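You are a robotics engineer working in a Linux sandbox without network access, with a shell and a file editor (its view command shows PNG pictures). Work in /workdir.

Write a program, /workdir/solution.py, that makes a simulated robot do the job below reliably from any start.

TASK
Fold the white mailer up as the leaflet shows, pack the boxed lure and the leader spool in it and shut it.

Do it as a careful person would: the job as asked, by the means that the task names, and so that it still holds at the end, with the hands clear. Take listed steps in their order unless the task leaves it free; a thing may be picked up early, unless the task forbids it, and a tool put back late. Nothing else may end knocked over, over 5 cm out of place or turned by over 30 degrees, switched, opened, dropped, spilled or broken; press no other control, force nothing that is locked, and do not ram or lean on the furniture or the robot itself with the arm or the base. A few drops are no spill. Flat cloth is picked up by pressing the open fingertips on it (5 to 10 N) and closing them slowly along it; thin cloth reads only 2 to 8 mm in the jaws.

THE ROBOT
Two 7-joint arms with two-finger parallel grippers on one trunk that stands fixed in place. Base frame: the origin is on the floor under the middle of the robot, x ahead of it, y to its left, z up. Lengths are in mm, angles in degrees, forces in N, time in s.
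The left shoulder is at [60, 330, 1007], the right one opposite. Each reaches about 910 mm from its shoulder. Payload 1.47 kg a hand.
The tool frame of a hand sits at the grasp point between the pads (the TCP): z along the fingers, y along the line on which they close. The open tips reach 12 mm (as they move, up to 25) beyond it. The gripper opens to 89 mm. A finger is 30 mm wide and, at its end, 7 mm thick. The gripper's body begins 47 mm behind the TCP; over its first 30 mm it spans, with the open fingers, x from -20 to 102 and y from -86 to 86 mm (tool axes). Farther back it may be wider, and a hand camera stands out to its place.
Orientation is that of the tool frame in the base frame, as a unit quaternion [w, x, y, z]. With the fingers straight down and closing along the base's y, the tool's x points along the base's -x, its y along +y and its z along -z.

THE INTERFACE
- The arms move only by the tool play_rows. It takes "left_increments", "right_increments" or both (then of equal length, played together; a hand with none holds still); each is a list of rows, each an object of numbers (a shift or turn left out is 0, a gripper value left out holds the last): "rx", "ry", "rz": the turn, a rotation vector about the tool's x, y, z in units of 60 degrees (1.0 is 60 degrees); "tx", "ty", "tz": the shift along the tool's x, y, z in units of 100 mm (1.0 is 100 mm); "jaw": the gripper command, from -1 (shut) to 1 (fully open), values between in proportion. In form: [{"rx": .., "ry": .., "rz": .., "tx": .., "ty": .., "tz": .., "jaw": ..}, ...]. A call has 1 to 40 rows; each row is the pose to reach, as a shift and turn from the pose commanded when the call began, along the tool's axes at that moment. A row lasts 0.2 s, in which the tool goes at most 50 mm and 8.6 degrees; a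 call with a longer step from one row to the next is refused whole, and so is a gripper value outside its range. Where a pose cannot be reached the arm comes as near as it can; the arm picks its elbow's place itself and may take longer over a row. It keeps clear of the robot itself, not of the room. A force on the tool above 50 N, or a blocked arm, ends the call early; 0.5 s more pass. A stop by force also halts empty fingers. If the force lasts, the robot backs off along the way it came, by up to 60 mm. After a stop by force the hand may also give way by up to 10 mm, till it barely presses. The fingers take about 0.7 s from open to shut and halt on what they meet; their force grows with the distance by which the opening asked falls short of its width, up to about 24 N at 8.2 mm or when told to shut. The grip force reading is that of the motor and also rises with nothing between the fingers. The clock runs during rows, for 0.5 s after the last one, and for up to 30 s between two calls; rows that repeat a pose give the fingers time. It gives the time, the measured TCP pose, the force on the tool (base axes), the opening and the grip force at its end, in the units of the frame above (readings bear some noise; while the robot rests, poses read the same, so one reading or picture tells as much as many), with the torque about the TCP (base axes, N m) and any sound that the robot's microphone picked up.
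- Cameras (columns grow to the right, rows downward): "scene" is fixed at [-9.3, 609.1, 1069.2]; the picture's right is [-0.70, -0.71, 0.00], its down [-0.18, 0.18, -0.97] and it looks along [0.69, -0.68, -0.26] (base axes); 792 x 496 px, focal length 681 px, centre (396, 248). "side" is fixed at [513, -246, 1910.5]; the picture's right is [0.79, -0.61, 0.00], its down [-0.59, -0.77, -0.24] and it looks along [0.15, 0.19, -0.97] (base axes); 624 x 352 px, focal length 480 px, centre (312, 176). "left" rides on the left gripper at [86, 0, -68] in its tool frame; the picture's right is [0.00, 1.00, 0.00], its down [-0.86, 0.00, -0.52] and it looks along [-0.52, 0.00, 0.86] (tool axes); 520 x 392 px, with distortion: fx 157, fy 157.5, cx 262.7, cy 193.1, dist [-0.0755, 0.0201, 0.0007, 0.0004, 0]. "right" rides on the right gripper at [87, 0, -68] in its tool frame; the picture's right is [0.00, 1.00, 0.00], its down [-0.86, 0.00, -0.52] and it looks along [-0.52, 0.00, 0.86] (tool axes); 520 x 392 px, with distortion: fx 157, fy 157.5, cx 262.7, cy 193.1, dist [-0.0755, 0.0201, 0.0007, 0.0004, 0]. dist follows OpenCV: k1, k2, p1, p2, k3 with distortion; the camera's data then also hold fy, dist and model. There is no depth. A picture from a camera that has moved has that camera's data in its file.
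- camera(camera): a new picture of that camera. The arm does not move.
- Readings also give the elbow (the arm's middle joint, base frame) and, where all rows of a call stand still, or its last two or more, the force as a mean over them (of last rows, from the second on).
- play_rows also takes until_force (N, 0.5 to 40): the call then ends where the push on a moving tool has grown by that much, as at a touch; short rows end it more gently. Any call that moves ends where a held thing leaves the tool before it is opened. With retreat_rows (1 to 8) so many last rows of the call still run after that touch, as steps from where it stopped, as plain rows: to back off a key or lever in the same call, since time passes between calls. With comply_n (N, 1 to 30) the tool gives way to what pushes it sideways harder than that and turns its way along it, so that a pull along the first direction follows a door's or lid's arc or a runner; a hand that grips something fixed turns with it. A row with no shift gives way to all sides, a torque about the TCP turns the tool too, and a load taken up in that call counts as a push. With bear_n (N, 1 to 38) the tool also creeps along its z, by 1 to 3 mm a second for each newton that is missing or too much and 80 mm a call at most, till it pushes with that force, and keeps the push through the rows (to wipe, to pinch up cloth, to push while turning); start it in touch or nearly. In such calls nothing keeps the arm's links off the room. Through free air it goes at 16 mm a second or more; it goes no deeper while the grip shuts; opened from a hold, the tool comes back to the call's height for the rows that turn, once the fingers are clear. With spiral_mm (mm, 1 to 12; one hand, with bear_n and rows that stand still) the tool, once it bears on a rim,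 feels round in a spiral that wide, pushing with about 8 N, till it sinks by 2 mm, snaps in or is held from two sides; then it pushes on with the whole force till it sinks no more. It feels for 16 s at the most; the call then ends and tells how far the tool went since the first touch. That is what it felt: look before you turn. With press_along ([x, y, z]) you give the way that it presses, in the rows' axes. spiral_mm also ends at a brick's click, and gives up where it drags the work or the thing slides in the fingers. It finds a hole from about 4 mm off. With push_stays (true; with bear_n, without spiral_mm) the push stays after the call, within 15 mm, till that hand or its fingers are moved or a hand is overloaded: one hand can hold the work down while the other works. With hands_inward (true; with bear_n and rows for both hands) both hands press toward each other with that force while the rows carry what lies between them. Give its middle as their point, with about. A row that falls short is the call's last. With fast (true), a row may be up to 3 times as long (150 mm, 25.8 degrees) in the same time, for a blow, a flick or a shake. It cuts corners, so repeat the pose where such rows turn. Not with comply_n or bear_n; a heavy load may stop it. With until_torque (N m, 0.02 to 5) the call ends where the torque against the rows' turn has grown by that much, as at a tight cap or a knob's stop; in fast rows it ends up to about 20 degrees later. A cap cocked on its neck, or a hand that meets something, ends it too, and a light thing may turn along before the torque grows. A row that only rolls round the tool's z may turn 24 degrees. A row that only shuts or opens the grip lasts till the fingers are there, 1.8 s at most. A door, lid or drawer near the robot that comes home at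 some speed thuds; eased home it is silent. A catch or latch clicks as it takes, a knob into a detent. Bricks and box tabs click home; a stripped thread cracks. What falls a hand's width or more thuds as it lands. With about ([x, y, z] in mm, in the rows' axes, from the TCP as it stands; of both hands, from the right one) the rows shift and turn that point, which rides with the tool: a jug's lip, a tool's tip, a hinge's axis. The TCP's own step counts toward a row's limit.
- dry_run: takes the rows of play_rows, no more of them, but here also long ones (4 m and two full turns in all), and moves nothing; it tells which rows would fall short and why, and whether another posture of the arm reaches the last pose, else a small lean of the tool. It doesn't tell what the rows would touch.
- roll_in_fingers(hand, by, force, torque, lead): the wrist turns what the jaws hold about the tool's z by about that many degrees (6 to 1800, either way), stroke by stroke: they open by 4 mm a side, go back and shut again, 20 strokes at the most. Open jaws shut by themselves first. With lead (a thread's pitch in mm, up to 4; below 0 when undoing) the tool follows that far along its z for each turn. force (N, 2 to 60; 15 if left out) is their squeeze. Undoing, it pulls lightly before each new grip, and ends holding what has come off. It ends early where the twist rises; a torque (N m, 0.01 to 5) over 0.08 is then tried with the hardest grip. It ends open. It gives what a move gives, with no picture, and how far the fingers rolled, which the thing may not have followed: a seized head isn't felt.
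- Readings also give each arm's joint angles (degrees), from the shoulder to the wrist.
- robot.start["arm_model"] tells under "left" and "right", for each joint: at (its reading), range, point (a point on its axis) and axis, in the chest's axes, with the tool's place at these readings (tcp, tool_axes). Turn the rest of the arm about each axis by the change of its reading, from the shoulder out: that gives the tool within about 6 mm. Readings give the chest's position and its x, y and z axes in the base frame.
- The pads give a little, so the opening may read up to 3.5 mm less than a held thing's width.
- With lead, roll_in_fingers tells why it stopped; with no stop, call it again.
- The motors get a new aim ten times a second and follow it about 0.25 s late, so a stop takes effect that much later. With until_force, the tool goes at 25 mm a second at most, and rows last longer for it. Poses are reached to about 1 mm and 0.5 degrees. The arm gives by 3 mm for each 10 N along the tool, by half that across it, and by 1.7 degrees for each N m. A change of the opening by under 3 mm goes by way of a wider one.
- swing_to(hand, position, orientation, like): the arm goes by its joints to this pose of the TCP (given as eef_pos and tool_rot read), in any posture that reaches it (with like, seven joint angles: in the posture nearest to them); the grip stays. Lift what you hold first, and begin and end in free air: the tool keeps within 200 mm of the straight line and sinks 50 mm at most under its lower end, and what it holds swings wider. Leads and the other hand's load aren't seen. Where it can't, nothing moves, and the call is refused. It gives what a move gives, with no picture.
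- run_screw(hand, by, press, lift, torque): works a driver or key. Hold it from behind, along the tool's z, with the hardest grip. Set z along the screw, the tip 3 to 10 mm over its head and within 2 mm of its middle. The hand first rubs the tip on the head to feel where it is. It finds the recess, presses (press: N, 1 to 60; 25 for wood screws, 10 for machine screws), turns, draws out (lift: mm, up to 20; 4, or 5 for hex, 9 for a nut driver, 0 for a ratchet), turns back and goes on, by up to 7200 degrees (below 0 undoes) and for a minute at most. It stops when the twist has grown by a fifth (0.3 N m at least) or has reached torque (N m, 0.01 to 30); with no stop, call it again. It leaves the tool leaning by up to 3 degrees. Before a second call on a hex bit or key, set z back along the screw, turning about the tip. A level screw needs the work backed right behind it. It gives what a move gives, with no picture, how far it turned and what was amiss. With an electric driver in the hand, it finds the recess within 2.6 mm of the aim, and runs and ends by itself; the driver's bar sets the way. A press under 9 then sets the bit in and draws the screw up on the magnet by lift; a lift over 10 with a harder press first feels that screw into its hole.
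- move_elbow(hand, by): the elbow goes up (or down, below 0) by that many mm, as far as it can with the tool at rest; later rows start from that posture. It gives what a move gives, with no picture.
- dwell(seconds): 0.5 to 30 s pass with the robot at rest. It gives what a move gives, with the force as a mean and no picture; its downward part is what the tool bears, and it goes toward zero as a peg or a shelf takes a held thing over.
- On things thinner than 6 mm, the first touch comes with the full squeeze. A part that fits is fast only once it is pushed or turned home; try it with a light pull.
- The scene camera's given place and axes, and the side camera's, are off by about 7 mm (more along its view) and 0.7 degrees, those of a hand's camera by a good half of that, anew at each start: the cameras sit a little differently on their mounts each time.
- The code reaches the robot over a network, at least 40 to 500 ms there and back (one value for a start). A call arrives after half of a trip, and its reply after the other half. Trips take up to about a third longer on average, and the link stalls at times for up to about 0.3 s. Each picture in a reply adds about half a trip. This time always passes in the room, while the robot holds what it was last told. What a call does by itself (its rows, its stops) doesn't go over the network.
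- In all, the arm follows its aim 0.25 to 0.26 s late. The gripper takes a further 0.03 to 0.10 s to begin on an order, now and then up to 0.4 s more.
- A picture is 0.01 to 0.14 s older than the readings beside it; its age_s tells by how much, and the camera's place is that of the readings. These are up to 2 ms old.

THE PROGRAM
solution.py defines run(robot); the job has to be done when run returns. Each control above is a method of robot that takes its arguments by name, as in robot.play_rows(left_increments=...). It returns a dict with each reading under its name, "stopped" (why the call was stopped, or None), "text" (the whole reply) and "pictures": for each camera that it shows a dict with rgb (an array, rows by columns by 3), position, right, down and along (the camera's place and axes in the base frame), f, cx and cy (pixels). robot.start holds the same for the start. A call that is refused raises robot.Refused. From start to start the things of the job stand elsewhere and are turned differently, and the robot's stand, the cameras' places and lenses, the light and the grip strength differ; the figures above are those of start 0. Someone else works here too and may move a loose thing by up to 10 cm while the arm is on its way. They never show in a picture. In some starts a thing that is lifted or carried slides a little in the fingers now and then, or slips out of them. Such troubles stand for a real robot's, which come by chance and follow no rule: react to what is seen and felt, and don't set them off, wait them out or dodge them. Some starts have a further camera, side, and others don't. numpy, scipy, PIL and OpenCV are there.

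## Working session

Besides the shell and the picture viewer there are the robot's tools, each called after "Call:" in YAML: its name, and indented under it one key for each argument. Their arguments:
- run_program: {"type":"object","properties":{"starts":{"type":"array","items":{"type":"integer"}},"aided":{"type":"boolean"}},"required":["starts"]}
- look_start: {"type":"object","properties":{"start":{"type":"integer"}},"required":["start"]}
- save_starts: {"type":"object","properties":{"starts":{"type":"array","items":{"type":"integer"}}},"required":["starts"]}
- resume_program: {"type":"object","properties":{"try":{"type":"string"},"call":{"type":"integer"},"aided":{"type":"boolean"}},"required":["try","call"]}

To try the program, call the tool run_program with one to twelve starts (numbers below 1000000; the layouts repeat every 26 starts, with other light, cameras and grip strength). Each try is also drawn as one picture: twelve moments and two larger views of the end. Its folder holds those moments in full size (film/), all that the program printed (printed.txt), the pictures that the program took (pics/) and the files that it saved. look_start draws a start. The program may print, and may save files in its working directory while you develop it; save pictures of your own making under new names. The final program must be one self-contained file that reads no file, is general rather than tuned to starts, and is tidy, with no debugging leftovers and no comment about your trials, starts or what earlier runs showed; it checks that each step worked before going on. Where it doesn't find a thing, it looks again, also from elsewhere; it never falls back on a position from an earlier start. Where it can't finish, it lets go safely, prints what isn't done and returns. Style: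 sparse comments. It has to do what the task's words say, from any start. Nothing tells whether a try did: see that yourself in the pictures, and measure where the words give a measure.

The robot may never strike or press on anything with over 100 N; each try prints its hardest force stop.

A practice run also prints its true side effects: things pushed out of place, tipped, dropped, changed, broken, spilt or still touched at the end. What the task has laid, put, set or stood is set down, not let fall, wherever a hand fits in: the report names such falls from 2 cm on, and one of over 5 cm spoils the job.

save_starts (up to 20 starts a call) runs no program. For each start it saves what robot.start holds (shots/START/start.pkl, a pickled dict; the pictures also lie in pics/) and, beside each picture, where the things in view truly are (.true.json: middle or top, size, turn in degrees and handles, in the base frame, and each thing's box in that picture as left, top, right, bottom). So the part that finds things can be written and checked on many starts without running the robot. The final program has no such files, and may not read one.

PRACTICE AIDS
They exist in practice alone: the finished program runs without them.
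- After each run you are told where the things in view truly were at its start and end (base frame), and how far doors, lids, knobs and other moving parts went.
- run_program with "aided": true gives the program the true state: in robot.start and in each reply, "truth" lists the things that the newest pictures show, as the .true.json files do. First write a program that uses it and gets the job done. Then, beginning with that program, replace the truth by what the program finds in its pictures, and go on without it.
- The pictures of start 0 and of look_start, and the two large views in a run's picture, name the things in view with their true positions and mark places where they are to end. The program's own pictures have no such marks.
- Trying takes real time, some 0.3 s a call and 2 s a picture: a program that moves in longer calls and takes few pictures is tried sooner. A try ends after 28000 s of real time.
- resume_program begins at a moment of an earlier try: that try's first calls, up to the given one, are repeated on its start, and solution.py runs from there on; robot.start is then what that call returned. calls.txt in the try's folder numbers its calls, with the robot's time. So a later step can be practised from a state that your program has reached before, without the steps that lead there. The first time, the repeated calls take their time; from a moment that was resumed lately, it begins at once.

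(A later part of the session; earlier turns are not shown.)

```bash
cd /workdir/dev; cat fold.py
```

```text
# ---------------------------------------------------------------- folding, packing and shutting

TUCKED = 119


def on_wall(a, r, hinge):
    """Distance from the middle and height of a point on the outer face of a wall that is raised by a."""
    return hinge + r * cos(a) + CARD / 2 * sin(a), CARD / 2 + r * sin(a) - CARD / 2 * cos(a)


def on_roll(a, r, lean, az, w):
    """The pose with a fingertip r along an upright side's inner wall, when that is bent over by a."""
    y, z = on_wall(90 + a, r, np.interp(a, [70, 120], [91, 88]))
    return pose(np.interp(az, [-180, -90], [-8, -2]), y + 4 * (a < 85) * -cos(az), z + 63, (0, lean), az, w, pad=1, edge=-sin(az))


def on_lid(back, lid, r, d=0):
    """The point r along the lid and d on its inner side, and the lid's axes (along, left, inner side)."""
    R = turn_y(-back - lid)
    return np.array([WALL_X + HEIGHT * cos(back), 0, CARD / 2 + HEIGHT * sin(back)]) + R @ [r, 0, d], R


class Job(Layout):
    """A crease springs back by about half, so each is bent well past the angle that it is to keep."""

    def fold_front(self, h, _):
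        def at(a, r=49):
            x, z = on_wall(a, r, WALL_X)
            return pose(-x, 45, z, (-30, 10), -180, edge=-1)
        self.reach(h, at(-22, 90))
        self.go(h, [at(a) for a in span(-25, 45, 7)], speed=8, rest=2)
        self.go(h, [at(a) for a in span(45, 150, 10)], speed=10, rest=3)
        self.go(h, [at(a) for a in span(146, 66, 12)] + [shifted(at(66), x=-25), shifted(at(66), x=-25, z=100)], speed=25)

    def break_back(self, h, attempt):
        """A pad lifts the flat lid's edge by friction, so that a fingertip fits under it afterwards."""
        def at(a, into, twist=0):
            x, y = np.array([WALL_X + 162 * cos(a), 102]) - into * np.array([cos(18), sin(18)])
            return pose(x, y, 162 * sin(a) - .5, turn_z(18)[:2, :2] @ [5, twist], 108, 70, pad=-1)
        into = (6, 8, 5, 10)[attempt]
        self.reach(h, shifted(at(0, -6), z=12), 110)
        self.go(h, [at(0, -6), at(0, -6), at(0, into)], speed=3, rest=2)
        self.go(h, [at(4.5, into), at(4.5, into, 28)], speed=5, turn=5, rest=2)
        self.go(h, [at(a, into, 28) for a in span(5, 64, 3.5)], speed=11, rest=2)
        off = at(30, -15, 28)
        self.go(h, [at(a, 2, 28) for a in span(64, 30, 6)] + [off, shifted(off, y=90, z=30)], speed=25)

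    def flip_back(self, h, _):
        def at(a, out=0):
            r, drop, y = (np.interp(a, [70, 95, 115, 135, 146], v) for v in
                          ([167, 150, 135, 90, 50], [18, 0, 0, 0, 0], [97, 97, 70, 30, 10]))
            return pose(WALL_X + r * cos(a) + out, y, r * sin(a) - drop + 2, (0, 20), 0, edge=-1)
        first = np.clip(self.state['back'] - 3, 14, 17)
        self.go(h, [shifted(at(first, 15), y=90, z=50), shifted(at(first, 15), y=60), at(first, 15)], rest=1)
        self.go(h, [at(a) for a in span(first, 150, 5.5)], speed=25, rest=2)
        self.go(h, [at(166)], speed=4, rest=12)
        self.go(h, [at(175)], speed=2, rest=28)
        self.go(h, [at(a) for a in span(166, 88, 6)] + [at(88, 20), shifted(at(88, 20), y=120)], speed=30)

    def fold_ear(self, h, end):
        """end is 1 for the back wall's ear and -1 for the front wall's."""
        def at(a, gap=0):
            lean = (np.interp(a, [10, 100, 135], [0, -24, -28]), np.interp(a, [60, 135], [40, 32])) if end > 0 else (0, 15)
            r = np.interp(a, [30, 110], [43, 37])
            normal = np.array([end * cos(a), sin(a), 0])
            clear = np.abs(normal @ axes(pose(0, 0, 0, lean, 90))[:, :2]) @ [15, 6.5] + CARD / 2 + gap
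            x, y, _ = [end * (WALL_X + 2 - r * sin(a)), EAR_Y + r * cos(a), 0] + clear * normal
            return pose(x, y, 20, lean, 90)
        first = -40 if end > 0 else -5
        start, off = shifted(at(first), x=22 * end, y=-6 * (end > 0)), shifted(at(60, 20), y=30)
        self.reach(h, shifted(start, y=60 if end > 0 else 0))
        self.go(h, [start] + [at(a) for a in span(first, 145, 14)], speed=12, rest=2)
        self.go(h, [at(a) for a in span(145, 60, 15)] + [at(60, 20), off, shifted(off, z=130)], speed=30)

    def fold_ears(self, h, _):
        for end in (1, -1):
            self.fold_ear(h, end)
        return True

    def break_side(self, h, _):
        """A pad lifts the flat edge by friction till the top crease gives; then the jaws raise the whole side."""
        def walk(a, into, twist=0):
            r = EDGE_Y - SIDE_Y - into
            return pose(-15, SIDE_Y + r * cos(a), r * sin(a) - .5, (twist, 10), 0, 46, pad=1)

        def under(y, z):
            return pose(-15, y, z, (8, 14), 0, 46, pad=1)

        def lift(a, w=0):
            lean = np.interp(a, [45, 74], [10, -3])
            return pose(-15, SIDE_Y + HEIGHT * cos(a) + 3 + .6 * lean, HEIGHT * sin(a) + 35, (8, lean), 0, w, pad=1)
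        self.reach(h, shifted(walk(0, -9), z=12))
        self.go(h, [walk(0, -9), walk(0, -9), walk(0, 5)], speed=3, rest=2)
        self.go(h, [walk(5, 6.5), walk(5, 6.5, 25), walk(12, 7.5, 25), walk(20, 8, 22), walk(28, 9.5, 17)], speed=6, turn=5, rest=2)
        self.go(h, [walk(32, 16, 15), walk(36, 27, 12)], speed=7, rest=2)
        self.go(h, [under(205, 62), under(235, 45), under(230, 10)], speed=14, rest=1)
        self.go(h, [under(214, 10), under(204, 26), under(186, 36)], speed=7, rest=2)
        self.go(h, [lift(4, 22), lift(4)], speed=8, rest=3)
        self.go(h, [lift(a) for a in span(4, 74, 6)], speed=7, rest=2)
        self.go(h, [lift(a) for a in span(74, 36, 8)] + [shifted(lift(36, 30), y=10)] * 2, speed=10)
        self.go(h, [shifted(lift(36, 46), y=28, z=45), shifted(lift(36, 46), y=60, z=60)])

    def start_roll(self, h):
        """A fingertip raises the side and rolls its inner wall over the ears, till the jaws straddle both walls."""
        def lift(a):
            return pose(-2, *on_wall(a, 55, SIDE_Y), (0, np.interp(a, [42, 75], [45, 35])), -90, 50, pad=1, edge=1)
        self.reach(h, shifted(lift(26), y=75, z=8), 110)
        self.go(h, [shifted(lift(26), y=40)] + [lift(a) for a in span(26, 90, 8)], speed=10, rest=2)
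        for steps in ([(0, 5, 35, -90, 50), (18, 15, 35, -90, 50), (32, 22, 32, -90, 50), (45, 27, 28, -90, 50)],
                      [(58, 32, 20, -90, 52), (70, 36, 10, -100, 54)], [(82, 41, 8, -180, 58)], [(92, 43, 6, -180, 58)]):
            self.go(h, [on_roll(*step) for step in steps], speed=6, rest=2)

    def resume_roll(self, h):
        """Straddle a side that has sprung back half rolled, and raise it with the outer pad."""
        def at(a, gap=0, w=78):
            y, z = on_wall(a, HEIGHT, SIDE_Y)
            return pose(-8, y + gap, z - 6, (0, 6), -180, w, pad=-1)
        outer = np.clip(self.state[NAME[h] + ' outer'] - 5, 35, 90)
        self.reach(h, shifted(at(outer, 12), z=50))
        self.go(h, [at(outer, 12)] + [at(a) for a in span(outer, 90, 6)] + [at(90, w=52)], speed=7, rest=2)

    def roll_side(self, h, attempt):
        """Roll the side over the ears and squeeze till both tabs click. Tells whether they did."""
        def clamp(z, w, lean=0):
            return pose(-8, SIDE_Y + CARD / 2 - max(w, 9) / 2, z, (0, lean), -180, w)
        half_rolled = attempt and self.state[NAME[h] + ' top'] + self.state[NAME[h] + ' inner'] > 90
        (self.resume_roll if half_rolled else self.start_roll)(h)
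        self.arms.sounds = ''
        self.go(h, [on_roll(110, 45, 3, -180, 51), on_roll(135, 48, 0, -180, 42), on_roll(155, 54, 0, -180, 31)], speed=6, rest=2)
        self.go(h, [clamp(8, w) for w in (27, 20, 14, 9, 4)], speed=2, rest=4)
        for lean in (4, 6, 8):
            if self.arms.width(h) > 13:  # the tabs drag on the floor; tipping the hand eases the inner wall off it
                self.go(h, [clamp(11, 0, lean)] * 3 + [clamp(8, 0)], speed=2, turn=2, rest=3)
        for z in (1, -5):
            self.go(h, [clamp(z, 4)], speed=2, rest=3)
        closed, free = self.arms.width(h) < 13, shifted(clamp(8, 0), y=-3, w=30)
        self.go(h, [clamp(8, 4), free, free, shifted(free, z=70)], speed=12, rest=1)
        if closed and self.arms.sounds.count('click') < 2:
            self.go(h, [clamp(z, 0) for z in (78, 78, 78, 68, 62, 57)], speed=3, rest=3)
        self.rise(h)
        return self.arms.sounds.count('click') >= 2

    def raise_walls(self):
        angle = self.state
        self.work(LEFT, self.on_floor, self.fold_front, {'front': 74}, lambda _: angle['front'] > 50)
        self.work(LEFT, self.on_floor, self.break_back, {'back': 22, 'lid': 0}, lambda _: angle['back'] > 14)
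        self.work(LEFT, self.on_flap, self.flip_back, {'back': 97, 'lid': 0, 'front': 60, 'left back ear': -40, 'right back ear': -40},
                  lambda _: angle['back'] > 65)
        self.draw_box(LEFT, SIDES_X)

    def make_side(self, h):
        angle = self.state
        back, front, outer, top, inner = (f'{NAME[h]} {k}' for k in ('back ear', 'front ear', 'outer', 'top', 'inner'))
        locked = {outer: 89.6, top: 81, inner: 98}
        self.work(h, self.on_front, self.fold_ears, {back: 77, front: 77, 'back': 88},
                  lambda swept: swept and min(angle[back], angle[front]) > 40)
        self.work(h, self.on_front, self.break_side, {outer: 33, top: 27, inner: 4}, lambda _: angle[outer] > 15)
        self.work(h, self.on_front, self.roll_side, locked, lambda clicked: clicked or angle[outer] > 84 and angle[top] + angle[inner] > 165)
        angle.update({**locked, back: 90, front: 90})
        for crease in (back, front, *locked):
            del self.slack[crease]

    def pick(self, item):
        """Look from above, look again just before the fingers go down, and grip. Tells the hand."""
        for _ in range(6):
            h = self.park(item)

            def over(z, w=item.width + 30):
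                place = self.places[item.name]
                az = 30 + wrap(h * place.heading - 30, 180) if item is LURE else -140
                return pose(*place.origin + [0, 0, z], az=h * az, w=w)
            self.turn_to(h, over(0))
            self.arms.go(h, [over(117), over(67)], speed=35)
            if self.still_there(h, item, 6) and not self.arms.touch(h, [over(40), over(7)], 8):
                self.arms.go(h, [over(7, item.width), over(7, 0)], rest=4)
                if self.carrying(h, item):
                    self.arms.go(h, [over(19, 0)], speed=8)
                    return h
                self.arms.go(h, [over(7)], rest=2)
            self.rise(h, 117)
        raise Failed(f'the {item.name} cannot be gripped')

    def carrying(self, h, item):
        return abs(self.arms.width(h) - item.width) < 5

    def seen_inside(self, h, item):
        for hand in (h, -h):
            place = self.sight.find_item(self.look(hand), item, packed=True)
            if place and np.all(np.abs(self.box.local(place.origin)[:2]) < [WALL_X, SIDE_Y]):
                return place

    def put_in(self, item, x, z, az):
        """Carry the item low beside the box and lower it in by feel. Tells the hand and where the item then lies."""
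        way = [pose(x, 200, 19, az=np.clip(az, -140, 90)), pose(x, 165, 90, az=az), pose(x, 0, 90, az=az)]
        for _ in range(4):
            h = self.pick(item)
            self.look(-h)
            self.go(h, way, speed=20)
            if self.carrying(h, item):
                self.arms.touch(h, [self.box.pose(pose(x, 0, z, az=az), h)], 8)
            landed = self.carrying(h, item) and self.at(h)[2] < 40
            if self.carrying(h, item) and not landed:
                self.go(h, way[::-1] + [shifted(way[0], y=40, z=-11)], speed=15)
            p = shifted(self.at(h), w=item.width + 9)
            self.go(h, [p], rest=3)
            self.go(h, [shifted(p, z=25), shifted(p, x=-25, z=100)], speed=12)
            seen = self.seen_inside(h, item)
            if seen or landed:
                return h, seen
            self.find(item)
        raise Failed(f'the {item.name} cannot be put in')

    def push_back(self, h):
        """A fingertip slides the lure to the back wall, where the hand itself has no room."""
        self.holds[-h] = self.on_side
        self.on_side(-h, -20, 30, 12)
        self.reach(h, pose(-40, 0, 50, (12, 0), 90))
        self.go(h, [pose(-47, 0, 26, (12, 0), 90), pose(-46, 0, 14, (12, 0), 90)], speed=5, rest=2)
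        self.go(h, [pose(-28, 0, 12, (3, 0), 90), pose(-10, 0, 12, (-5, 0), 90), pose(4, 0, 13, (-10, 0), 90)], speed=6, rest=2)
        self.go(h, [pose(-5, 0, 16, (-8, 0), 90), pose(-10, 0, 110, (-8, 0), 90), pose(-30, 90, 200, (0, 10), 90)])
        self.let_go(-h)

    def pack_lure(self):
        for h in NAME:
            self.let_go(h)
            self.stand_by(h)
        h, seen = self.put_in(LURE, -13, 19, 90)
        for _ in range(2):
            if not seen or -20 < self.box.local(seen.origin)[0] < 24:
                self.push_back(h)
                seen = self.seen_inside(h, LURE)

    def pack_spool(self):
        self.put_in(SPOOL, -22, 11, -180)

    def break_tuck(self, h, _):
        """Tells whether the flap was still in the jaws when it was bent farthest."""
        def grip(a, w=0):
            crease, R = on_lid(86, -min(a / 8, 8), TUCK_X - LID_X)
            R = R @ turn_y(-a)
            return oriented(crease + R @ [17, 35, 0], R @ turn_y(90) @ axes(pose(0, 0, 0, (0, 42), 90)), 90, w)
        self.reach(h, shifted(grip(0, 50), y=110, z=12), 200)
        self.go(h, [grip(0, 50), grip(0)], speed=15, rest=3)
        self.go(h, [grip(a) for a in span(0, 104, 5)], turn=6, rest=2)
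        bent, off = self.pinching(h), backed(grip(58, 40), 70)
        self.go(h, [grip(a) for a in span(104, 58, 6)] + [grip(58, 40)] * 2 + [off, shifted(off, y=80)], speed=20)
        return bent

    def fold_wing(self, h, _):
        """The lid gives way, so the finger's way is wider than the wing's arc. Tells whether the jaws shut on both."""
        def at(x, y, w=60):
            return pose(x, y, 122, (0, 45), 90, w, pad=1, edge=-1)
        self.reach(h, shifted(at(100, 118), y=45, z=20), 190)
        self.go(h, [at(100, 118), at(80, 118), at(42, 118), at(26, 108), at(20, 95), at(24, 82), at(30, 66, 55),
                    at(42, 52, 40), at(54, 45, 24), at(62, 44, 8)], speed=7, rest=2)
        self.go(h, [at(66, 44, 0)], rest=25)
        flat = self.arms.width(h) > 4.5
        self.go(h, [at(40, 52, 50), at(28, 70, 65), at(22, 95, 70), at(15, 115, 70), shifted(at(15, 155, 70), z=40)], speed=20)
        return flat

    def shut(self, h, _):
        def on_tuck(lid, tuck, r, gap=0):
            crease, R = on_lid(90, lid, TUCK_X - LID_X)
            place = crease + R @ turn_y(-tuck) @ [r, 0, -CARD / 2 - gap]
            return pose(*(place + [np.interp(lid + tuck, [75, 100], [6, 0]), 0, 0]), (-8, 0), 90, 60, pad=1)

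        def across(lid, deeper):
            """One fingertip holds the tuck flap bent, the other lies on the lid."""
            p = on_tuck(lid, np.interp(lid, [4, 25, 66, 78], [112, TUCKED, TUCKED, 104]), np.interp(lid, [35, 60, 78], [38, 31, 20]))
            hinge, R = on_lid(90, lid, 0, -CARD / 2)
            return shifted(p, x=deeper, w=(hinge - p[:3]) @ R[:, 2] / (np.array([cos(8), 0, sin(8)]) @ R[:, 2]))

        def on_top(lid, r):
            return pose(*on_lid(90, lid, r, -CARD / 2)[0], (0, 0), 90, 89, pad=-1)
        lid = np.clip(self.state['lid'] - 6, 0, 44)
        self.reach(h, shifted(on_tuck(lid - 4, 42, 44, 14), y=110), 230)
        self.go(h, [on_tuck(lid - 4, 42, 44, 14)])
        self.go(h, [on_tuck(lid + np.interp(a, [48, 70, 112], [-3, 0, 4]), a, np.interp(a, [48, 70, 112], [44, 43, 38]))
                    for a in span(48, 112, 3.6)], speed=6, rest=2)
        for deeper in (0, 4, 8):
            self.go(h, [across(a, deeper) for a in span(lid + 4, 69, 3)], speed=6, rest=2)
            if self.arms.force(h)[2] < 9:
                break
            lid = 40
            self.go(h, [across(a, deeper) for a in span(69, 44, 3)], speed=6)
        self.go(h, [across(a, deeper) for a in span(69, 78, 3)], speed=6, rest=2)
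        p = across(78, deeper)
        self.go(h, [shifted(p, x=-3, z=4, w=p[6] + 3), on_top(76, 60)], speed=7, rest=2)
        self.go(h, [on_top(a, a - 16) for a in span(76, 93, 3)], speed=4, rest=2)
        self.arms.press(h, 12)
        self.let_go(-h)
        self.rise(h)

    def close(self):
        angle = self.state
        self.draw_box(LEFT, LID_WORK_X)
        self.work(RIGHT, self.on_front, self.fold_wing, {'right wing': 102}, bool)
        self.work(LEFT, self.on_front, self.break_tuck, {'tuck': 52}, bool)
        self.work(LEFT, self.on_front, self.fold_wing, {'left wing': 102}, bool)
        self.work(RIGHT, self.on_side, self.shut, {'lid': 90, 'tuck': 88}, lambda _: angle['lid'] > 80 and angle['tuck'] > 72)
        self.stand_by(LEFT)

    def give_up(self):
        """Set down what a hand still carries, then clear both hands."""
        for h in NAME:
            if self.arms.aim[h][6] == 0 and self.arms.width(h) > 30:
                with suppress(Failed):
                    self.arms.touch(h, [shifted(self.arms.aim[h], z=7 - self.at(h)[2])], 5)
                    self.arms.go(h, [shifted(self.arms.aim[h], w=self.arms.width(h) + 10)], rest=3)
        with suppress(Failed):
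            self.back_off()


def run(robot):
    job = Job(robot)
    steps = [('lay out the work', job.lay_out),
             ('raise the front and back walls', job.raise_walls),
             ('fold the right side', lambda: job.make_side(RIGHT)),
             ('fold the left side', lambda: job.make_side(LEFT)),
             ('pack the boxed lure', job.pack_lure),
             ('pack the leader spool', job.pack_spool),
             ('shut the lid', job.close)]
    for k, (_, step) in enumerate(steps):
        try:
            step()
        except Failed as problem:
            job.give_up()
            print(f'Stopped: {problem}. Not done: ' + ', '.join(name for name, _ in steps[k:]) + '.')
            return
    print('The mailer is folded, packed and shut.')
```

```bash
cd /workdir/dev; cat see.py
```

```text
# ---------------------------------------------------------------- seeing

MAP_CORNER, MAP_SIZE, CELL = np.array([300, -800]), (200, 400), 4
CAMERA = np.array([86.5, 0, -67.6])
USUAL_TABLE = 740.
PLACE = ('x', 'y', 'heading')
MOUNT = {'pitch': .6, 'yaw': .6, 'roll': .6, 'across': 4, 'down': 4, 'along': 7}


def block(x, y, z):
    return np.array([(a, b, c) for a in x for b in y for c in z], float)


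def hand_shape(w):
    """Convex pieces of a gripper in its tool frame."""
    tip = tip_offset(w, 0, 0)[2]
    pieces = [block((-40, 40), (-62, 62), (-51, -260)), block((0, 104), (-25, 25), (-60, -110))]
    for s in (1, -1):
        knuckle = block((-16, 16), s * (w / 2 + np.array([-1, 15])), (tip - 42,))
        pieces.append(np.vstack([block((-15, 15), s * (w / 2 + np.array([-1, 7])), (tip,)), knuckle]))
        pieces.append(np.vstack([knuckle, block((-18, 18), (s * (8 + .15 * w), s * (55 + .36 * w)), (-50,))]))
    return pieces


def outline_samples(step=5):
    """Points along the panels' outlines, but for those in shaded nooks: panel, place, and the way out of the panel."""
    rows = []
    for k, (*_, outline) in enumerate(PANELS.values()):
        corners = np.array(outline, float)
        sense = np.sign(cv2.contourArea(corners.astype(np.float32), True))
        for a, b in zip(corners, np.roll(corners, -1, 0)):
            length = np.linalg.norm(b - a)
            out = sense * np.array([b[1] - a[1], a[0] - b[0]]) / length
            rows += [(k, *(a + (b - a) * t / length), CARD / 2, *out, 0) for t in np.arange(4, length - 3, step)]
    rows = np.array(rows)
    x, y = rows[:, 1], abs(rows[:, 2])
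    rows = rows[(x < -WALL_X - .1) | (x > 150) | (x < LID_X) & (y > SIDE_Y + .1)]
    return rows[:, 0].astype(int), rows[:, 1:4], rows[:, 4:]


OWNER, SPOTS, OUTWARD = outline_samples()
CORNERS = [np.array([(x, y, CARD / 2) for x, y in outline]) for *_, outline in PANELS.values()]


def frame_of(state):
    return Frame(*(state[k] for k in ('x', 'y', 'z', 'heading')))


def placed(state):
    """Each panel's turn and shift in the base frame."""
    box = frame_of(state)
    turns, shifts = map(np.array, zip(*folded(state).values()))
    return box.R @ turns, box.point(shifts)


def grid(z, corner=MAP_CORNER, size=MAP_SIZE, cell=CELL):
    rows, columns = np.indices(size)
    return np.dstack([corner[0] + cell * rows, corner[1] + cell * columns, np.full(size, z)])


def cells(points):
    """Column and row of these points on the map of the table."""
    return (np.asarray(points)[..., :2] - MAP_CORNER)[..., ::-1] / CELL


def room_in(mask):
    return CELL * cv2.distanceTransform(np.uint8(mask), cv2.DIST_L2, 5)


def stencil(outlines, heading, cell, rim):
    """Weights that give the mean within the outlines less the mean on a rim around them."""
    half = int((max(np.linalg.norm(c, axis=1).max() for c in outlines) + rim) / cell) + 1
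    shape = np.zeros((2 * half + 1,) * 2, np.uint8)
    for corners in outlines:
        cv2.fillPoly(shape, [np.int32(((corners @ turn_z(heading).T)[:, 1::-1] / cell + half) * 16)], 1, shift=4)
    around = (cv2.distanceTransform(1 - shape, cv2.DIST_L2, 5) <= rim / cell) & (shape == 0)
    return np.float32(shape / shape.sum() - around / around.sum())


def best_match(points, marks, headings, rim):
    """Score, x, y and heading of the place where each mark's outlines best fit its image."""
    found, cell = [], points[1, 0, 0] - points[0, 0, 0]
    for heading in headings:
        scores = np.prod([cv2.filter2D(image, -1, stencil(outlines, heading, cell, rim), borderType=cv2.BORDER_CONSTANT).clip(0)
                          for image, outlines in marks], 0)
        best = np.unravel_index(scores.argmax(), scores.shape)
        found.append((scores[best], *points[best][:2], heading))
    return tuple(map(float, max(found)))


def sample(image, uv, outside=0):
    uv = np.asarray(uv, np.float32)
    return cv2.remap(image, uv[..., 0], uv[..., 1], cv2.INTER_LINEAR, borderValue=outside)


class View:
    """A hand camera's picture. The wood's ratio of red to blue hardly changes with the light on it."""

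    def __init__(self, h, reply, state):
        pic = reply['pictures'][NAME[h]]
        self.name, self.focal, self.centre = NAME[h], np.array([pic['f'], pic['fy']]), np.array([pic['cx'], pic['cy']])
        tools = {name: (np.array(reply[name + '_eef_pos']), quaternion_axes(reply[name + '_tool_rot'])) for name in NAME.values()}
        at, R = tools[self.name]
        self.given = np.array([pic['right'], pic['down'], pic['along']]), at + R @ CAMERA
        K = np.array([[pic['f'], 0, pic['cx']], [0, pic['fy'], pic['cy']], [0, 0, 1]])
        self.rgb = cv2.undistort(np.ascontiguousarray(pic['rgb']), K, np.array(pic['dist'])).astype(np.float32)
        self.shape = self.rgb.shape[:2]
        self.aim(state)
        hidden = np.zeros(self.shape, np.uint8)
        for name, (at, R) in tools.items():
            for k, piece in enumerate(hand_shape(reply[name + '_gripper_width'])):
                if (name, k) != (self.name, 1):
                    self.fill(hidden, piece @ R.T + at)
        self.clear = (cv2.dilate(hidden, np.ones((3, 3))) == 0).astype(np.float32)
        red, green, blue = np.log(cv2.GaussianBlur(self.rgb, (0, 0), .7) + 4).transpose(2, 0, 1)
        self.warm = np.where(red > np.log(250), np.maximum(red - blue, 1.6 * (green - blue)), red - blue)
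        self.redness = red - green - .62 * (green - blue)
        self.bright = green
        table = (self.clear > 0) & (self.warm > .5) & (green > np.log(55)) & (abs(self.redness) < .25)
        spots = self.on_plane(state['z'])
        table &= (spots[..., 0] > 460) & (np.linalg.norm((spots - self.at)[..., :2], axis=2) < 480)
        if table.sum() < 1500:
            raise Failed('the table is not in the picture')
        self.wood = [float(np.median(channel[table])) for channel in (self.warm, self.redness, green)]

    def pale(self, limit):
        """From -1 for wood to 1 for what is less warm than wood by more than the limit."""
        return np.float32(np.clip((self.wood[0] - self.warm - limit) / .06, -1, 1))

    def tint(self, item):
        """From 0 to 1 for the colour of the spool's red rim or of the green fish on the lure's box."""
        red = self.redness - self.wood[1]
        fish = np.minimum(-red, self.warm - self.wood[0] - self.redness + self.wood[1] + .2)
        return np.float32(np.clip((fish if item is LURE else red + .05) / .25 - .6, 0, 1))

    def aim(self, state):
        """Apply what is known of how the camera sits on its mount."""
        fix = np.array([state[self.name, k] for k in MOUNT])
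        R, at = self.given
        self.R, self.at = cv2.Rodrigues(np.radians(fix[:3]))[0] @ R, at + fix[3:] @ R

    def project(self, points):
        p = (points - self.at) @ self.R.T
        return np.clip(self.centre + self.focal * p[..., :2] / np.maximum(p[..., 2:], 2), -8000, 8000)

    def on_plane(self, z):
        """Where each pixel's ray meets this height."""
        rays = np.dstack([(np.indices(self.shape)[::-1].transpose(1, 2, 0) - self.centre) / self.focal,
                          np.ones(self.shape)]) @ self.R
        return self.at + rays * ((z - self.at[2]) / np.minimum(rays[..., 2:], -1e-3))

    def fill(self, mask, points):
        """Draw the part of a convex thing that lies before the camera."""
        depth = (points - self.at) @ self.R[2] - 5
        cuts = [a + (b - a) * da / (da - db) for a, da in zip(points, depth) if da > 0
                for b, db in zip(points, depth) if db <= 0]
        seen = np.array([*points[depth > 0], *cuts])
        if len(seen) > 2:
            cv2.fillConvexPoly(mask, cv2.convexHull(np.int32(self.project(seen) * 16)), 1, shift=4)
        return mask

    def paint(self, turns, shifts, zoom=1):
        mask = np.zeros(np.multiply(self.shape, zoom), np.uint8)
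        for R, t, corners in zip(turns, shifts, CORNERS):
            cv2.fillPoly(mask, [np.int32(self.project(corners @ R.T + t) * 16 * zoom)], 1, shift=4)
        return mask

    def edges(self, state, reach):
        """Measure the mailer's outline against the wood: samples, their points on the card, places, normals."""
        turns, shifts = placed(state)
        normals = turns[:, :, 2]
        heights = np.sum(normals * (self.at - shifts), 1) - CARD / 2
        sides = np.sign(heights)
        R, t, facing = turns[OWNER], shifts[OWNER], sides[OWNER]
        spots = SPOTS + np.outer(facing, [0, 0, CARD / 2])
        uv, along, outer = (self.project(np.einsum('nij,nj->ni', R, spots + d) + t)
                            for d in (0, np.cross(OUTWARD, [0, 0, 1]), OUTWARD))
        normal = (along - uv) @ [[0, 1], [-1, 0]]
        spacing = np.linalg.norm(normal, axis=1)
        normal *= (np.sign(np.sum(normal * (outer - uv), 1)) / (spacing + 1e-9))[:, None]
        offsets = np.arange(-reach - 3, reach + 3.1, .5)
        line = uv[:, None] + offsets[:, None] * normal[:, None]
        covered = sample(self.paint(turns, shifts + normals * sides[:, None] * CARD / 2, 4), 4 * line) > 0
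        usable = ~covered[:, (offsets > .2) & (offsets < 5)].any(1) & covered[:, abs(offsets + 2) < .6].all(1)
        names = np.array(list(PANELS))[OWNER]
        ridge = (names == self.name + ' outer') & (abs(SPOTS[:, 1]) == TOP_Y) & (facing < 0) & (state[self.name + ' top'] > 60)
        usable = (usable | ridge) & (sample(self.clear, line)[:, abs(offsets) < 4].min(1) > .9) & (spacing > .1) & (abs(heights[OWNER]) > 45)
        rising = np.where(ridge[:, None], .5 * sample(self.bright, line),
                          np.clip(sample(self.warm, line) - self.wood[0], -.4, .05))
        steps = np.stack([rising[:, k + 2:k + 6].mean(1) - rising[:, k - 5:k - 1].mean(1) - .006 * abs(offsets[k])
                          for k in range(6, len(offsets) - 6)], 1)
        first = uv + offsets[6 + steps.argmax(1), None] * normal
        near = np.arange(-3, 3.1, .5)
        rgb = sample(self.rgb, first[:, None] + near[:, None] * normal[:, None]) + 4
        ratio = rgb[:, -2:, 0].sum(1) / rgb[:, -2:, 2].sum(1)
        card = np.where(ridge[:, None], -rgb[..., 1], ratio[:, None] * rgb[..., 2] - rgb[..., 0])
        slope = (card[:, :-2] - card[:, 2:])[:, 1:-1]
        peak = np.maximum(slope - .5 * slope.max(1, keepdims=True), 1e-6)
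        found = usable & (steps.max(1) > .1) & (slope.max(1) > 2) & (ridge | (abs(np.log(ratio) - self.wood[0]) < .25))
        places = first + (peak @ near[2:-2] / peak.sum(1))[:, None] * normal
        return np.flatnonzero(found), spots[found], places[found], normal[found]


class Sight:
    """What is known of the mailer, the table and the cameras."""

    def __init__(self):
        keys = [*PANELS, 'x', 'y', 'heading', *((name, k) for name in NAME.values() for k in MOUNT)]
        self.state = {**dict.fromkeys(keys, 0.), 'z': USUAL_TABLE}
        self.bare = self.edge = None

    def mosaic(self, views, images, points):
        """The pictures laid on a plane; nearer views count for more."""
        total, weight = 0, 1e-9
        for view, image in zip(views, images):
            uv, ray = view.project(points), points - view.at
            w = sample(view.clear, uv) * (ray @ view.R[2] > 20) * (300 / np.linalg.norm(ray, axis=2)) ** 4
            total, weight = total + w * sample(np.float32(image), uv), weight + w
        return np.float32(total / weight)

    def find_blank(self, views):
        """Match the flat blank's shape, with wood around it, in every heading."""
        points = grid(self.state['z'])
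        card = self.mosaic(views, [np.minimum(v.pale(.25), v.bright > v.wood[2] - .2) for v in views], points)
        score, *place = best_match(points, [(card / 2, CORNERS)], range(-180, 180, 4), 20)
        if score > .6:
            self.state.update(zip(PLACE, place))
            self.refine(views, {'x': 20, 'y': 20, 'heading': 6}, dict(self.state))
        return score > .6

    def find_item(self, view, item, packed=False):
        """Match the item's coloured mark and its body, coarsely and then finely. On card only the mark shows, in glare only the body."""
        view.aim(self.state)
        tint = view.tint(item)
        mark, body = (tint, item.mark), (np.maximum(view.pale(.3), tint if item is LURE else 0), item.body)
        z = self.state['z'] + item.height + CARD * packed
        for cues, enough in [([mark], .15)] if packed else [([mark, body], .15), ([body], .76)]:
            points = grid(z, (self.state['x'] - 100, self.state['y'] - 100), (100, 100), 2) if packed else grid(z)
            headings = range(0, 360, 10)
            for _ in range(2):
                marks = [(self.mosaic([view], [image], points), [outline]) for image, outline in cues]
                score, x, y, heading = best_match(points, marks, headings if item is LURE else [0], 12)
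                points, headings = grid(z, (x - 90, y - 90), (181, 181), 1), heading + np.arange(-10, 11)
            if score > enough:
                return Frame(x, y, self.state['z'], heading)

    def footprint(self):
        mask = np.zeros(MAP_SIZE, np.uint8)
        for R, t, corners in zip(*placed(self.state), CORNERS):
            cv2.fillPoly(mask, [np.int32(cells(corners @ R.T + t))], 1)
        return mask

    def map_table(self, views):
        """Note where the table is bare, so that pale things elsewhere are not taken for card."""
        images = [np.where(v.bright > v.wood[2] - .9, v.pale(.22), 1).astype(np.float32) for v in views]
        wood = cv2.morphologyEx(np.uint8(self.mosaic(views, images, grid(self.state['z'])) < -.5), cv2.MORPH_OPEN, np.ones((5, 5)))
        top = cv2.fillConvexPoly(np.zeros_like(wood), cv2.convexHull(cv2.findNonZero(wood)), 1)
        bare = cv2.morphologyEx(wood | cv2.dilate(self.footprint(), np.ones((9, 9))), cv2.MORPH_CLOSE, np.ones((17, 17)))
        self.bare = np.float32(cv2.erode(bare & top, np.ones((5, 5))))
        self.edge = MAP_CORNER[0] + CELL * np.percentile(wood.argmax(0)[wood.any(0)], 30)

    def evidence(self, view):
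        """1 where the picture shows card before the table, -1 where it shows lit wood, else 0."""
        lit = np.clip((view.bright - view.wood[2] + .6) / .2, 0, 1)
        return view.clear * np.maximum(view.pale(.13), -lit) * sample(self.bare, np.clip(cells(view.on_plane(self.state['z'])), -9, 999))

    def search(self, views, doubts):
        """Try each uncertain value over its range and keep the one that best covers card and no wood."""
        state, expected = self.state, dict(self.state)
        maps = [self.evidence(view) for view in views]

        def score(k, value):
            panels = placed({**state, k: value})
            masks = [view.paint(*panels) for view in views]
            return (sum(cv2.mean(m, mask)[0] * cv2.countNonZero(mask) for m, mask in zip(maps, masks))
                    - 12 * np.log1p(((value - expected[k]) / doubts[k]) ** 2))
        for width in (3, 1.5, .6):
            for k, doubt in doubts.items():
                values = state[k] + doubt * width * np.linspace(-1, 1, 13)
                if k in PANELS:
                    values = np.clip(values, -60 if 'ear' in k else -6, 135)
                state[k] = max(values, key=lambda value: score(k, value))

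    def refine(self, views, doubts, expected):
        """Fit the outline by robust least squares. Tells how many edge points agree."""
        doubts = {**doubts, **{(k, 'bleed'): .3 for k in range(len(views))}}
        state = {**dict.fromkeys(doubts, 0.), **self.state}
        keys, spread = list(doubts), np.array(list(doubts.values()), float)
        prior = np.array([expected.get(k, 0) for k in keys])

        def misfit(state):
            turns, shifts = placed(state)
            out = []
            for k, (view, (i, spots, uv, normal)) in enumerate(zip(views, edges)):
                view.aim(state)
                points = np.einsum('nij,nj->ni', turns[OWNER[i]], spots) + shifts[OWNER[i]]
                out.append(np.sum((view.project(points) - uv) * normal, 1) + state[k, 'bleed'])
            return np.concatenate(out)
        for reach, tolerance in ((6, 3), (4, 1.5), (3, .8), (2, .6)):
            for view in views:
                view.aim(state)
            edges = [view.edges(state, reach) for view in views]
            for _ in range(2):
                r = misfit(state)
                J = np.array([(misfit({**state, k: state[k] + .01 * s}) - r) * 100 for k, s in zip(keys, spread)])
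                weighted = J / (1 + (r / tolerance) ** 2) ** 2 / (1.5 * tolerance) ** 2
                values = np.array([state[k] for k in keys])
                inverse = np.linalg.inv(weighted @ J.T + np.eye(len(keys)))
                state.update(zip(keys, values - spread * (inverse @ (weighted @ r + (values - prior) / spread))))
        self.state.update({k: state[k] for k in self.state})
        self.dbg = edges, misfit(state), dict(zip(keys, spread * np.sqrt(np.diag(inverse))))
        return int(np.sum(abs(misfit(state)) < 1))

    def track(self, view, doubts):
        """Fit the mailer near where it was, and failing that farther off. Tells whether it fits."""
        expected, seen = dict(self.state), self.evidence(view)
        for wide in (1, 8):
            wider = {k: doubt * (wide if k in PLACE else 1) for k, doubt in doubts.items()}
            self.search([view], wider)
            matched = self.refine([view], wider, expected)
            shape = view.paint(*placed(self.state)) > 0
            card = (seen > .5) & (cv2.dilate(np.uint8(shape), np.ones((31, 31))) > 0)
            self.overlap = np.sum(card & shape) / (1 + np.sum(card | shape & (seen < -.5))), matched
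            if matched > 30 and self.overlap[0] > .75:
                return True
            self.state.update(expected)
        return False
```

```bash
cd /workdir/dev; cat bench.py ready.py
```

```text
# ---------------------------------------------------------------- looking and holding; ways are written for the left hand

SURVEY = (pose(500, 230, 260, az=90, w=89), pose(520, 380, 250, az=-90, w=89), pose(520, 280, 250, az=-150, w=89))
LOOKS = (pose(0, 185, 245, (0, 12), 90, 89), pose(-60, 215, 265, (0, 12), 90, 89))
PAST_LID = pose(-90, 170, 190, (0, 20), 90, 45)


class Bench:
    def __init__(self, robot):
        self.arms, self.sight = Arms(robot), Sight()
        self.state = self.sight.state
        self.slack, self.holds = {}, dict.fromkeys(NAME)

    @property
    def box(self):
        return frame_of(self.state)

    @property
    def table(self):
        return Frame(0, 0, self.state['z'], 0)

    def move(self, ways, **options):
        self.arms.move({h: [self.box.pose(p, h) for p in way] for h, way in ways.items()}, **options)

    def go(self, h, way, **options):
        self.move({h: way}, **options)

    def at(self, h):
        p = self.arms.aim[h].copy()
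        p[:3], p[3:5], p[5] = self.box.local(p[:3]), p[3:5] @ self.box.R[:2, :2], p[5] - self.box.heading
        return mirrored(p, h)

    def aside(self, h, az=None, w=None):
        """Wait beside the work, where there is room to turn the hand."""
        p = mirrored(self.arms.aim[h], h)
        q = pose(450, 255, 215, az=np.clip(p[5], -150, 120), w=p[6] if w is None else w)
        self.arms.go(h, [self.table.pose(q, h)], speed=45)
        q[5] = np.clip(q[5] if az is None else az, -150, 120)
        self.arms.swing(h, self.table.pose(q, h))

    def reach(self, h, p, over=150, rest=0):
        if abs(self.at(h)[5] - p[5]) > 100:
            self.aside(h, p[5], p[6])
        self.go(h, [shifted(p, z=max(over - p[2], 0)), p], speed=35, rest=rest)

    def rise(self, h, to=150):
        p = self.at(h)
        if p[6] > 0:
            p[6] = min(p[6] + 5, 89)
        self.go(h, [shifted(p, z=10), shifted(p, z=max(to - p[2], 10))])

    def view(self, h):
        return View(h, {**self.arms.reply, **self.arms.robot.camera(camera=NAME[h])}, self.state)

    def views_from(self, p):
        self.arms.move({h: [self.table.pose(p, h)] for h in NAME}, speed=45)
        return [self.view(h) for h in NAME]

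    def stand_by(self, h, p=LOOKS[0]):
        if np.abs(self.at(h) - p)[:7].max() > 20:
            self.reach(h, p)

    def look(self, h, worked=()):
        """See the mailer from above one side. The creases just worked come with the angles that they should have."""
        self.state.update(worked)
        doubts = {**dict.fromkeys(worked, 25), 'x': 4, 'y': 4, 'heading': 2}
        doubts.update({k: doubt for k, doubt in self.slack.items() if k not in worked})
        self.slack.update(dict.fromkeys(worked, 6))
        for p in LOOKS:
            self.stand_by(h, p)
            view = self.view(h)
            if self.sight.track(view, doubts):
                return view
        raise Failed('the mailer cannot be made out')

    def bear(self, h, p, force):
        self.reach(h, shifted(p, z=12))
        self.go(h, [shifted(p, z=-.3 * force)], speed=5, rest=2)
        self.arms.press(h, force, 3)

    def on_floor(self, h):
        self.bear(h, pose(20, 45, CARD, (5, 0), -180, 50), 22)

    def on_flap(self, h):
        self.bear(h, pose(0, 168, CARD, (0, 20), 90, 70), 25)

    def on_side(self, h, x=-3, w=70, force=22):
        """Bear on the top of a side wall, clear of the lid's way."""
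        p = pose(x, 87, HEIGHT + CARD + 3.5, (0, 25), 90, w, edge=-1)
        self.reach(h, shifted(p, y=10, z=25))
        self.go(h, [shifted(p, z=8)], speed=10, rest=1)
        self.go(h, [shifted(p, z=-4)], speed=4, rest=2)
        self.arms.press(h, force, 3)

    def on_front(self, h):
        """Pinch the front wall upright and bear on it."""
        loose = self.state['front'] < 82
        p = pose(-WALL_X - 1, 37, 36, (0, 28), 90, 66 if loose else 38)
        self.reach(h, PAST_LID)
        self.reach(h, shifted(p, x=-14 if loose else -8, z=-5))
        self.go(h, [shifted(p, x=-6, w=36), shifted(p, w=12)] + [shifted(p, z=z, w=0) for z in (0, 0, 0, -2, -4)], speed=5, rest=2)
        self.arms.press(h, 12)
        self.state['front'], self.slack['front'] = 90, 1.5

    def pinching(self, h):
        return 1.5 < self.arms.width(h) < 6

    def holding(self, h):
        return self.pinching(h) if self.holds[h] == self.on_front else self.arms.force(h)[2] > 7

    def let_go(self, h):
        hold, self.holds[h] = self.holds[h], None
        if hold == self.on_front:
            p = shifted(self.at(h), z=3, w=30)
            self.go(h, [shifted(p, w=0), p, p, shifted(p, x=-5, z=35), shifted(p, x=-25, z=150 - p[2]), PAST_LID])
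        elif hold:
            self.rise(h)

    def keep(self, h, hold):
        """Have this hand hold the mailer that way, and see with the other where the mailer then is."""
        for _ in range(4):
            if self.holds[h] == hold and self.holding(h):
                return
            self.let_go(h)
            if self.holds[-h]:
                self.let_go(-h)
                self.look(-h)
            self.stand_by(-h)
            self.holds[h] = hold
            hold(h)
            self.look(-h)
        raise Failed('the mailer cannot be held')

    def draw_box(self, h, x):
        """The hand that pinches the front wall slides the box to where the next folds are in easy reach."""
        self.keep(h, self.on_front)
        p = self.at(h)
        self.go(h, [shifted(p, z=2)], speed=4)
        self.state.update(x=max(x, self.sight.edge + 72), y=MIDDLE, heading=0)
        self.go(h, [shifted(p, z=2), p], speed=15, rest=2)
        self.arms.press(h, 12)
        self.look(-h)

    def back_off(self):
        """Free both hands from wherever a move has ended."""
        for h in sorted(NAME, key=lambda h: self.holds[h] is not None):
            p = self.at(h)
            p[6] = min(p[6] + 25, 89)
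            out = backed(p, 30)
            for way in [] if self.holds[h] or p[2] > 200 else [[p, p], [out], [shifted(out, y=60, z=max(160 - out[2], 0))]]:
                with suppress(Failed):
                    self.go(h, way, speed=15)
            with suppress(Failed):
                self.let_go(h)
            self.aside(h)

    def work(self, h, hold, fold, worked, done):
        """One hand holds and the other folds, again and again till the fold is felt and seen to be done."""
        for attempt in range(4):
            try:
                self.keep(-h, hold)
                felt = fold(h, attempt)
            except Failed as problem:
                print('backing off:', problem)
                self.back_off()
                felt = False
            self.look(h, worked)
            if done(felt):
                return
        raise Failed(f'the {next(iter(worked))} will not stay folded')


# ---------------------------------------------------------------- making room and squaring up the blank

MIDDLE, FLAT_X, SIDES_X, LID_WORK_X = 10, 508, 592, 542
PIVOT, TURNING_PLACE, SWEEP = np.array([40, 0, CARD]), np.array([585, 0]), 255
WORK_AREA = [(x, MIDDLE + s * y) for x, y in ((400, 265), (640, 265), (730, 205)) for s in NAME]


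def from_shoulder(h, points):
    return np.asarray(points)[..., :2] - [60, 330 * h]


class Layout(Bench):
    def __init__(self, robot):
        super().__init__(robot)
        self.places = {}

    @property
    def flat_x(self):
        """The front wall has to jut over the table's edge, and the lid has to be in reach."""
        return np.clip(FLAT_X, self.sight.edge + 25, self.sight.edge + 77)

    def find_blank(self, views=()):
        if views and self.sight.find_blank(views):
            return
        for p in SURVEY:
            if self.sight.find_blank(self.views_from(p)):
                return
        raise Failed('the flat mailer is not in sight')

    def find(self, item, views=()):
        for p in (None, *SURVEY):
            views = views if p is None else self.views_from(p)
            found = [(place, view) for view in views if (place := self.sight.find_item(view, item))]
            if found:
                self.places[item.name] = min(found, key=lambda f: np.linalg.norm(f[0].origin - f[1].at))[0]
                return
        raise Failed(f'the {item.name} is not in sight')

    def still_there(self, h, item, within):
        """Look at the item from where the hand is, and if it is gone look for it from above."""
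        was, view = self.places[item.name], self.view(h)
        now = self.sight.find_item(view, item)
        if not now:
            self.rise(h, 120)
            self.aside(h)
            self.find(item)
            return False
        self.places[item.name] = now
        return np.linalg.norm(now.origin - was.origin) < within and abs(wrap(now.heading - was.heading, 180)) < within

    def survey(self):
        for h in NAME:
            self.arms.swing(h, self.table.pose(SURVEY[0], h))
        views = self.views_from(SURVEY[0]) + self.views_from(SURVEY[1])
        self.find_blank(views[:2])
        self.feel_table(LEFT if self.state['y'] > 0 else RIGHT)
        self.sight.map_table(views)
        for item in (LURE, SPOOL):
            self.find(item, views)

    def feel_table(self, h):
        p = pose(*self.box.point(PIVOT) + [-30, 40 * h, 0])
        self.arms.go(h, [shifted(p, z=120), shifted(p, z=40)], speed=40)
        if not self.arms.touch(h, [shifted(p, z=-50)], 3):
            raise Failed('the table is not felt')
        self.arms.press(h, 6)
        self.state['z'] = self.arms.measured(h, p)[2] - CARD
        self.rise(h, 120)

    def berth(self, h, item, zone):
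        """The nearest spot on bare table that is outside the zone and in easy reach; None if the item lies well."""
        at, radius = self.places[item.name].origin, np.abs(item.body).max()
        gap = room_in(cv2.fillConvexPoly(np.ones(MAP_SIZE, np.uint8), cv2.convexHull(np.int32(cells(zone))), 0))
        if sample(gap, [[cells(at)]])[0, 0] > .7 * radius and np.linalg.norm(from_shoulder(h, at)) < 690:
            return None
        spots = grid(at[2])
        fit = (gap > radius + 10) & (room_in(self.sight.bare) > radius + 15) & (np.linalg.norm(from_shoulder(h, spots), axis=2) < 640)
        if not fit.any():
            raise Failed(f'there is no room for the {item.name}')
        spots, near_card = spots[fit], np.maximum(radius - room_in(1 - self.sight.footprint()), 0)
        ways = at + (spots - at)[:, None] * np.linspace(0, 1, 12)[:, None]
        return spots[np.argmin(np.linalg.norm(spots - at, axis=1) + sample(near_card, cells(ways)).sum(1))]

    def turn_to(self, h, p):
        if abs(self.arms.aim[h][5] - p[5]) > 100:
            self.aside(h, h * p[5], p[6])

    def drag(self, h, item, to):
        """A fingertip presses on the item and draws it along the table."""
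        out = from_shoulder(h, self.places[item.name].origin)
        far = np.linalg.norm(out)
        az = np.degrees(np.arctan2(out[1], out[0]))
        on_top = pose(0, 0, item.height, turn_z(az)[:2, :2] @ [-np.clip((far - 660) / 4, 8, 45), 15 * h], az, edge=-1)
        self.turn_to(h, on_top)
        self.arms.go(h, [shifted(shifted(on_top, *self.places[item.name].origin), *(-50 * out / far), 90)], speed=35)
        if not self.still_there(h, item, 30):
            return
        at = self.places[item.name].origin
        p = shifted(on_top, *at)
        self.arms.go(h, [shifted(p, z=25), shifted(p, z=8)], speed=15)
        if self.arms.touch(h, [shifted(p, z=-8)], 3):
            self.arms.press(h, 6)
            self.arms.go(h, [shifted(self.arms.aim[h], *(1.15 * (to - at)))], speed=10, rest=2)
            self.places[item.name] = Frame(*to, self.places[item.name].heading)
        self.arms.go(h, [shifted(self.arms.aim[h], z=110)])
        self.still_there(h, item, 0)

    def park(self, item, zone=WORK_AREA):
        """See to it that the item lies outside the zone and in reach of a hand. Tells which hand."""
        for _ in range(6):
            h = LEFT if self.places[item.name].origin[1] > MIDDLE else RIGHT
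            to = self.berth(h, item, zone)
            if to is None:
                return h
            self.drag(h, item, to)
        raise Failed(f'the {item.name} cannot be moved')

    def slide(self, shift, turn):
        """Both hands press on the flat blank and draw it along the table."""
        start = self.box.point(PIVOT)

        def at(h, f, z):
            a = turn * (f - .5)
            return pose(*(start + f * shift + turn_z(a) @ [0, 112 * h, z]), turn_z(a)[:2, :2] @ [-10, 0], a, edge=-1)
        self.arms.move({h: [at(h, 0, 70), at(h, 0, 10)] for h in NAME}, speed=40)
        self.arms.move({h: [at(h, 0, -3)] for h in NAME}, speed=5, rest=1)
        self.arms.move({h: [at(h, f, -3) for f in np.linspace(0, 1, 9)[1:]] for h in NAME}, speed=12, rest=1)
        self.arms.move({h: [at(h, 1, 10), at(h, 1, 90)] for h in NAME}, speed=40)

    def square_up(self):
        """The fingertips slip, so each stroke goes farther than the blank."""
        for _ in range(14):
            turn, pivot = wrap(-self.box.heading), self.box.point(PIVOT)[:2]
            shift = (TURNING_PLACE if abs(turn) > 45 else [self.flat_x + PIVOT[0], MIDDLE]) - pivot
            if abs(turn) < 3 and np.all(np.abs(shift) < [8, 15]):
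                return
            if abs(turn) > 45 and np.linalg.norm(shift) > 45:
                turn = 0
            self.slide(np.append(np.clip(1.6 * shift, [-110, -90], [60, 90]), 0), np.clip(1.8 * turn, -90, 90))
            self.find_blank()
        raise Failed('the flat mailer cannot be squared up')

    def calibrate(self):
        """Seen from all round, the blank shows how the cameras sit on the hands."""
        views = [view for az in (90, -20, -140) for view in self.views_from(pose(self.state['x'] - 5, 170, 190, az=az, w=89))]
        mounts = {(name, k): doubt for name in NAME.values() for k, doubt in MOUNT.items()}
        self.sight.find_blank(views[:2])
        if self.sight.refine(views, {'x': 20, 'y': 20, 'heading': 6, **mounts}, {k: self.state[k] for k in PLACE}) < 300:
            raise Failed('the flat mailer is not seen well enough')

    def lay_out(self):
        self.survey()
        zone = [*WORK_AREA, *self.box.point(np.vstack(CORNERS))[:, :2], (self.flat_x + 293, MIDDLE)]
        if abs(wrap(self.box.heading)) > 45:
            zone += list(TURNING_PLACE + oval(SWEEP, SWEEP)[:, :2])
        for item in (LURE, SPOOL):
            self.park(item, zone)
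        self.find_blank()
        self.square_up()
        self.calibrate()
        self.square_up()
```

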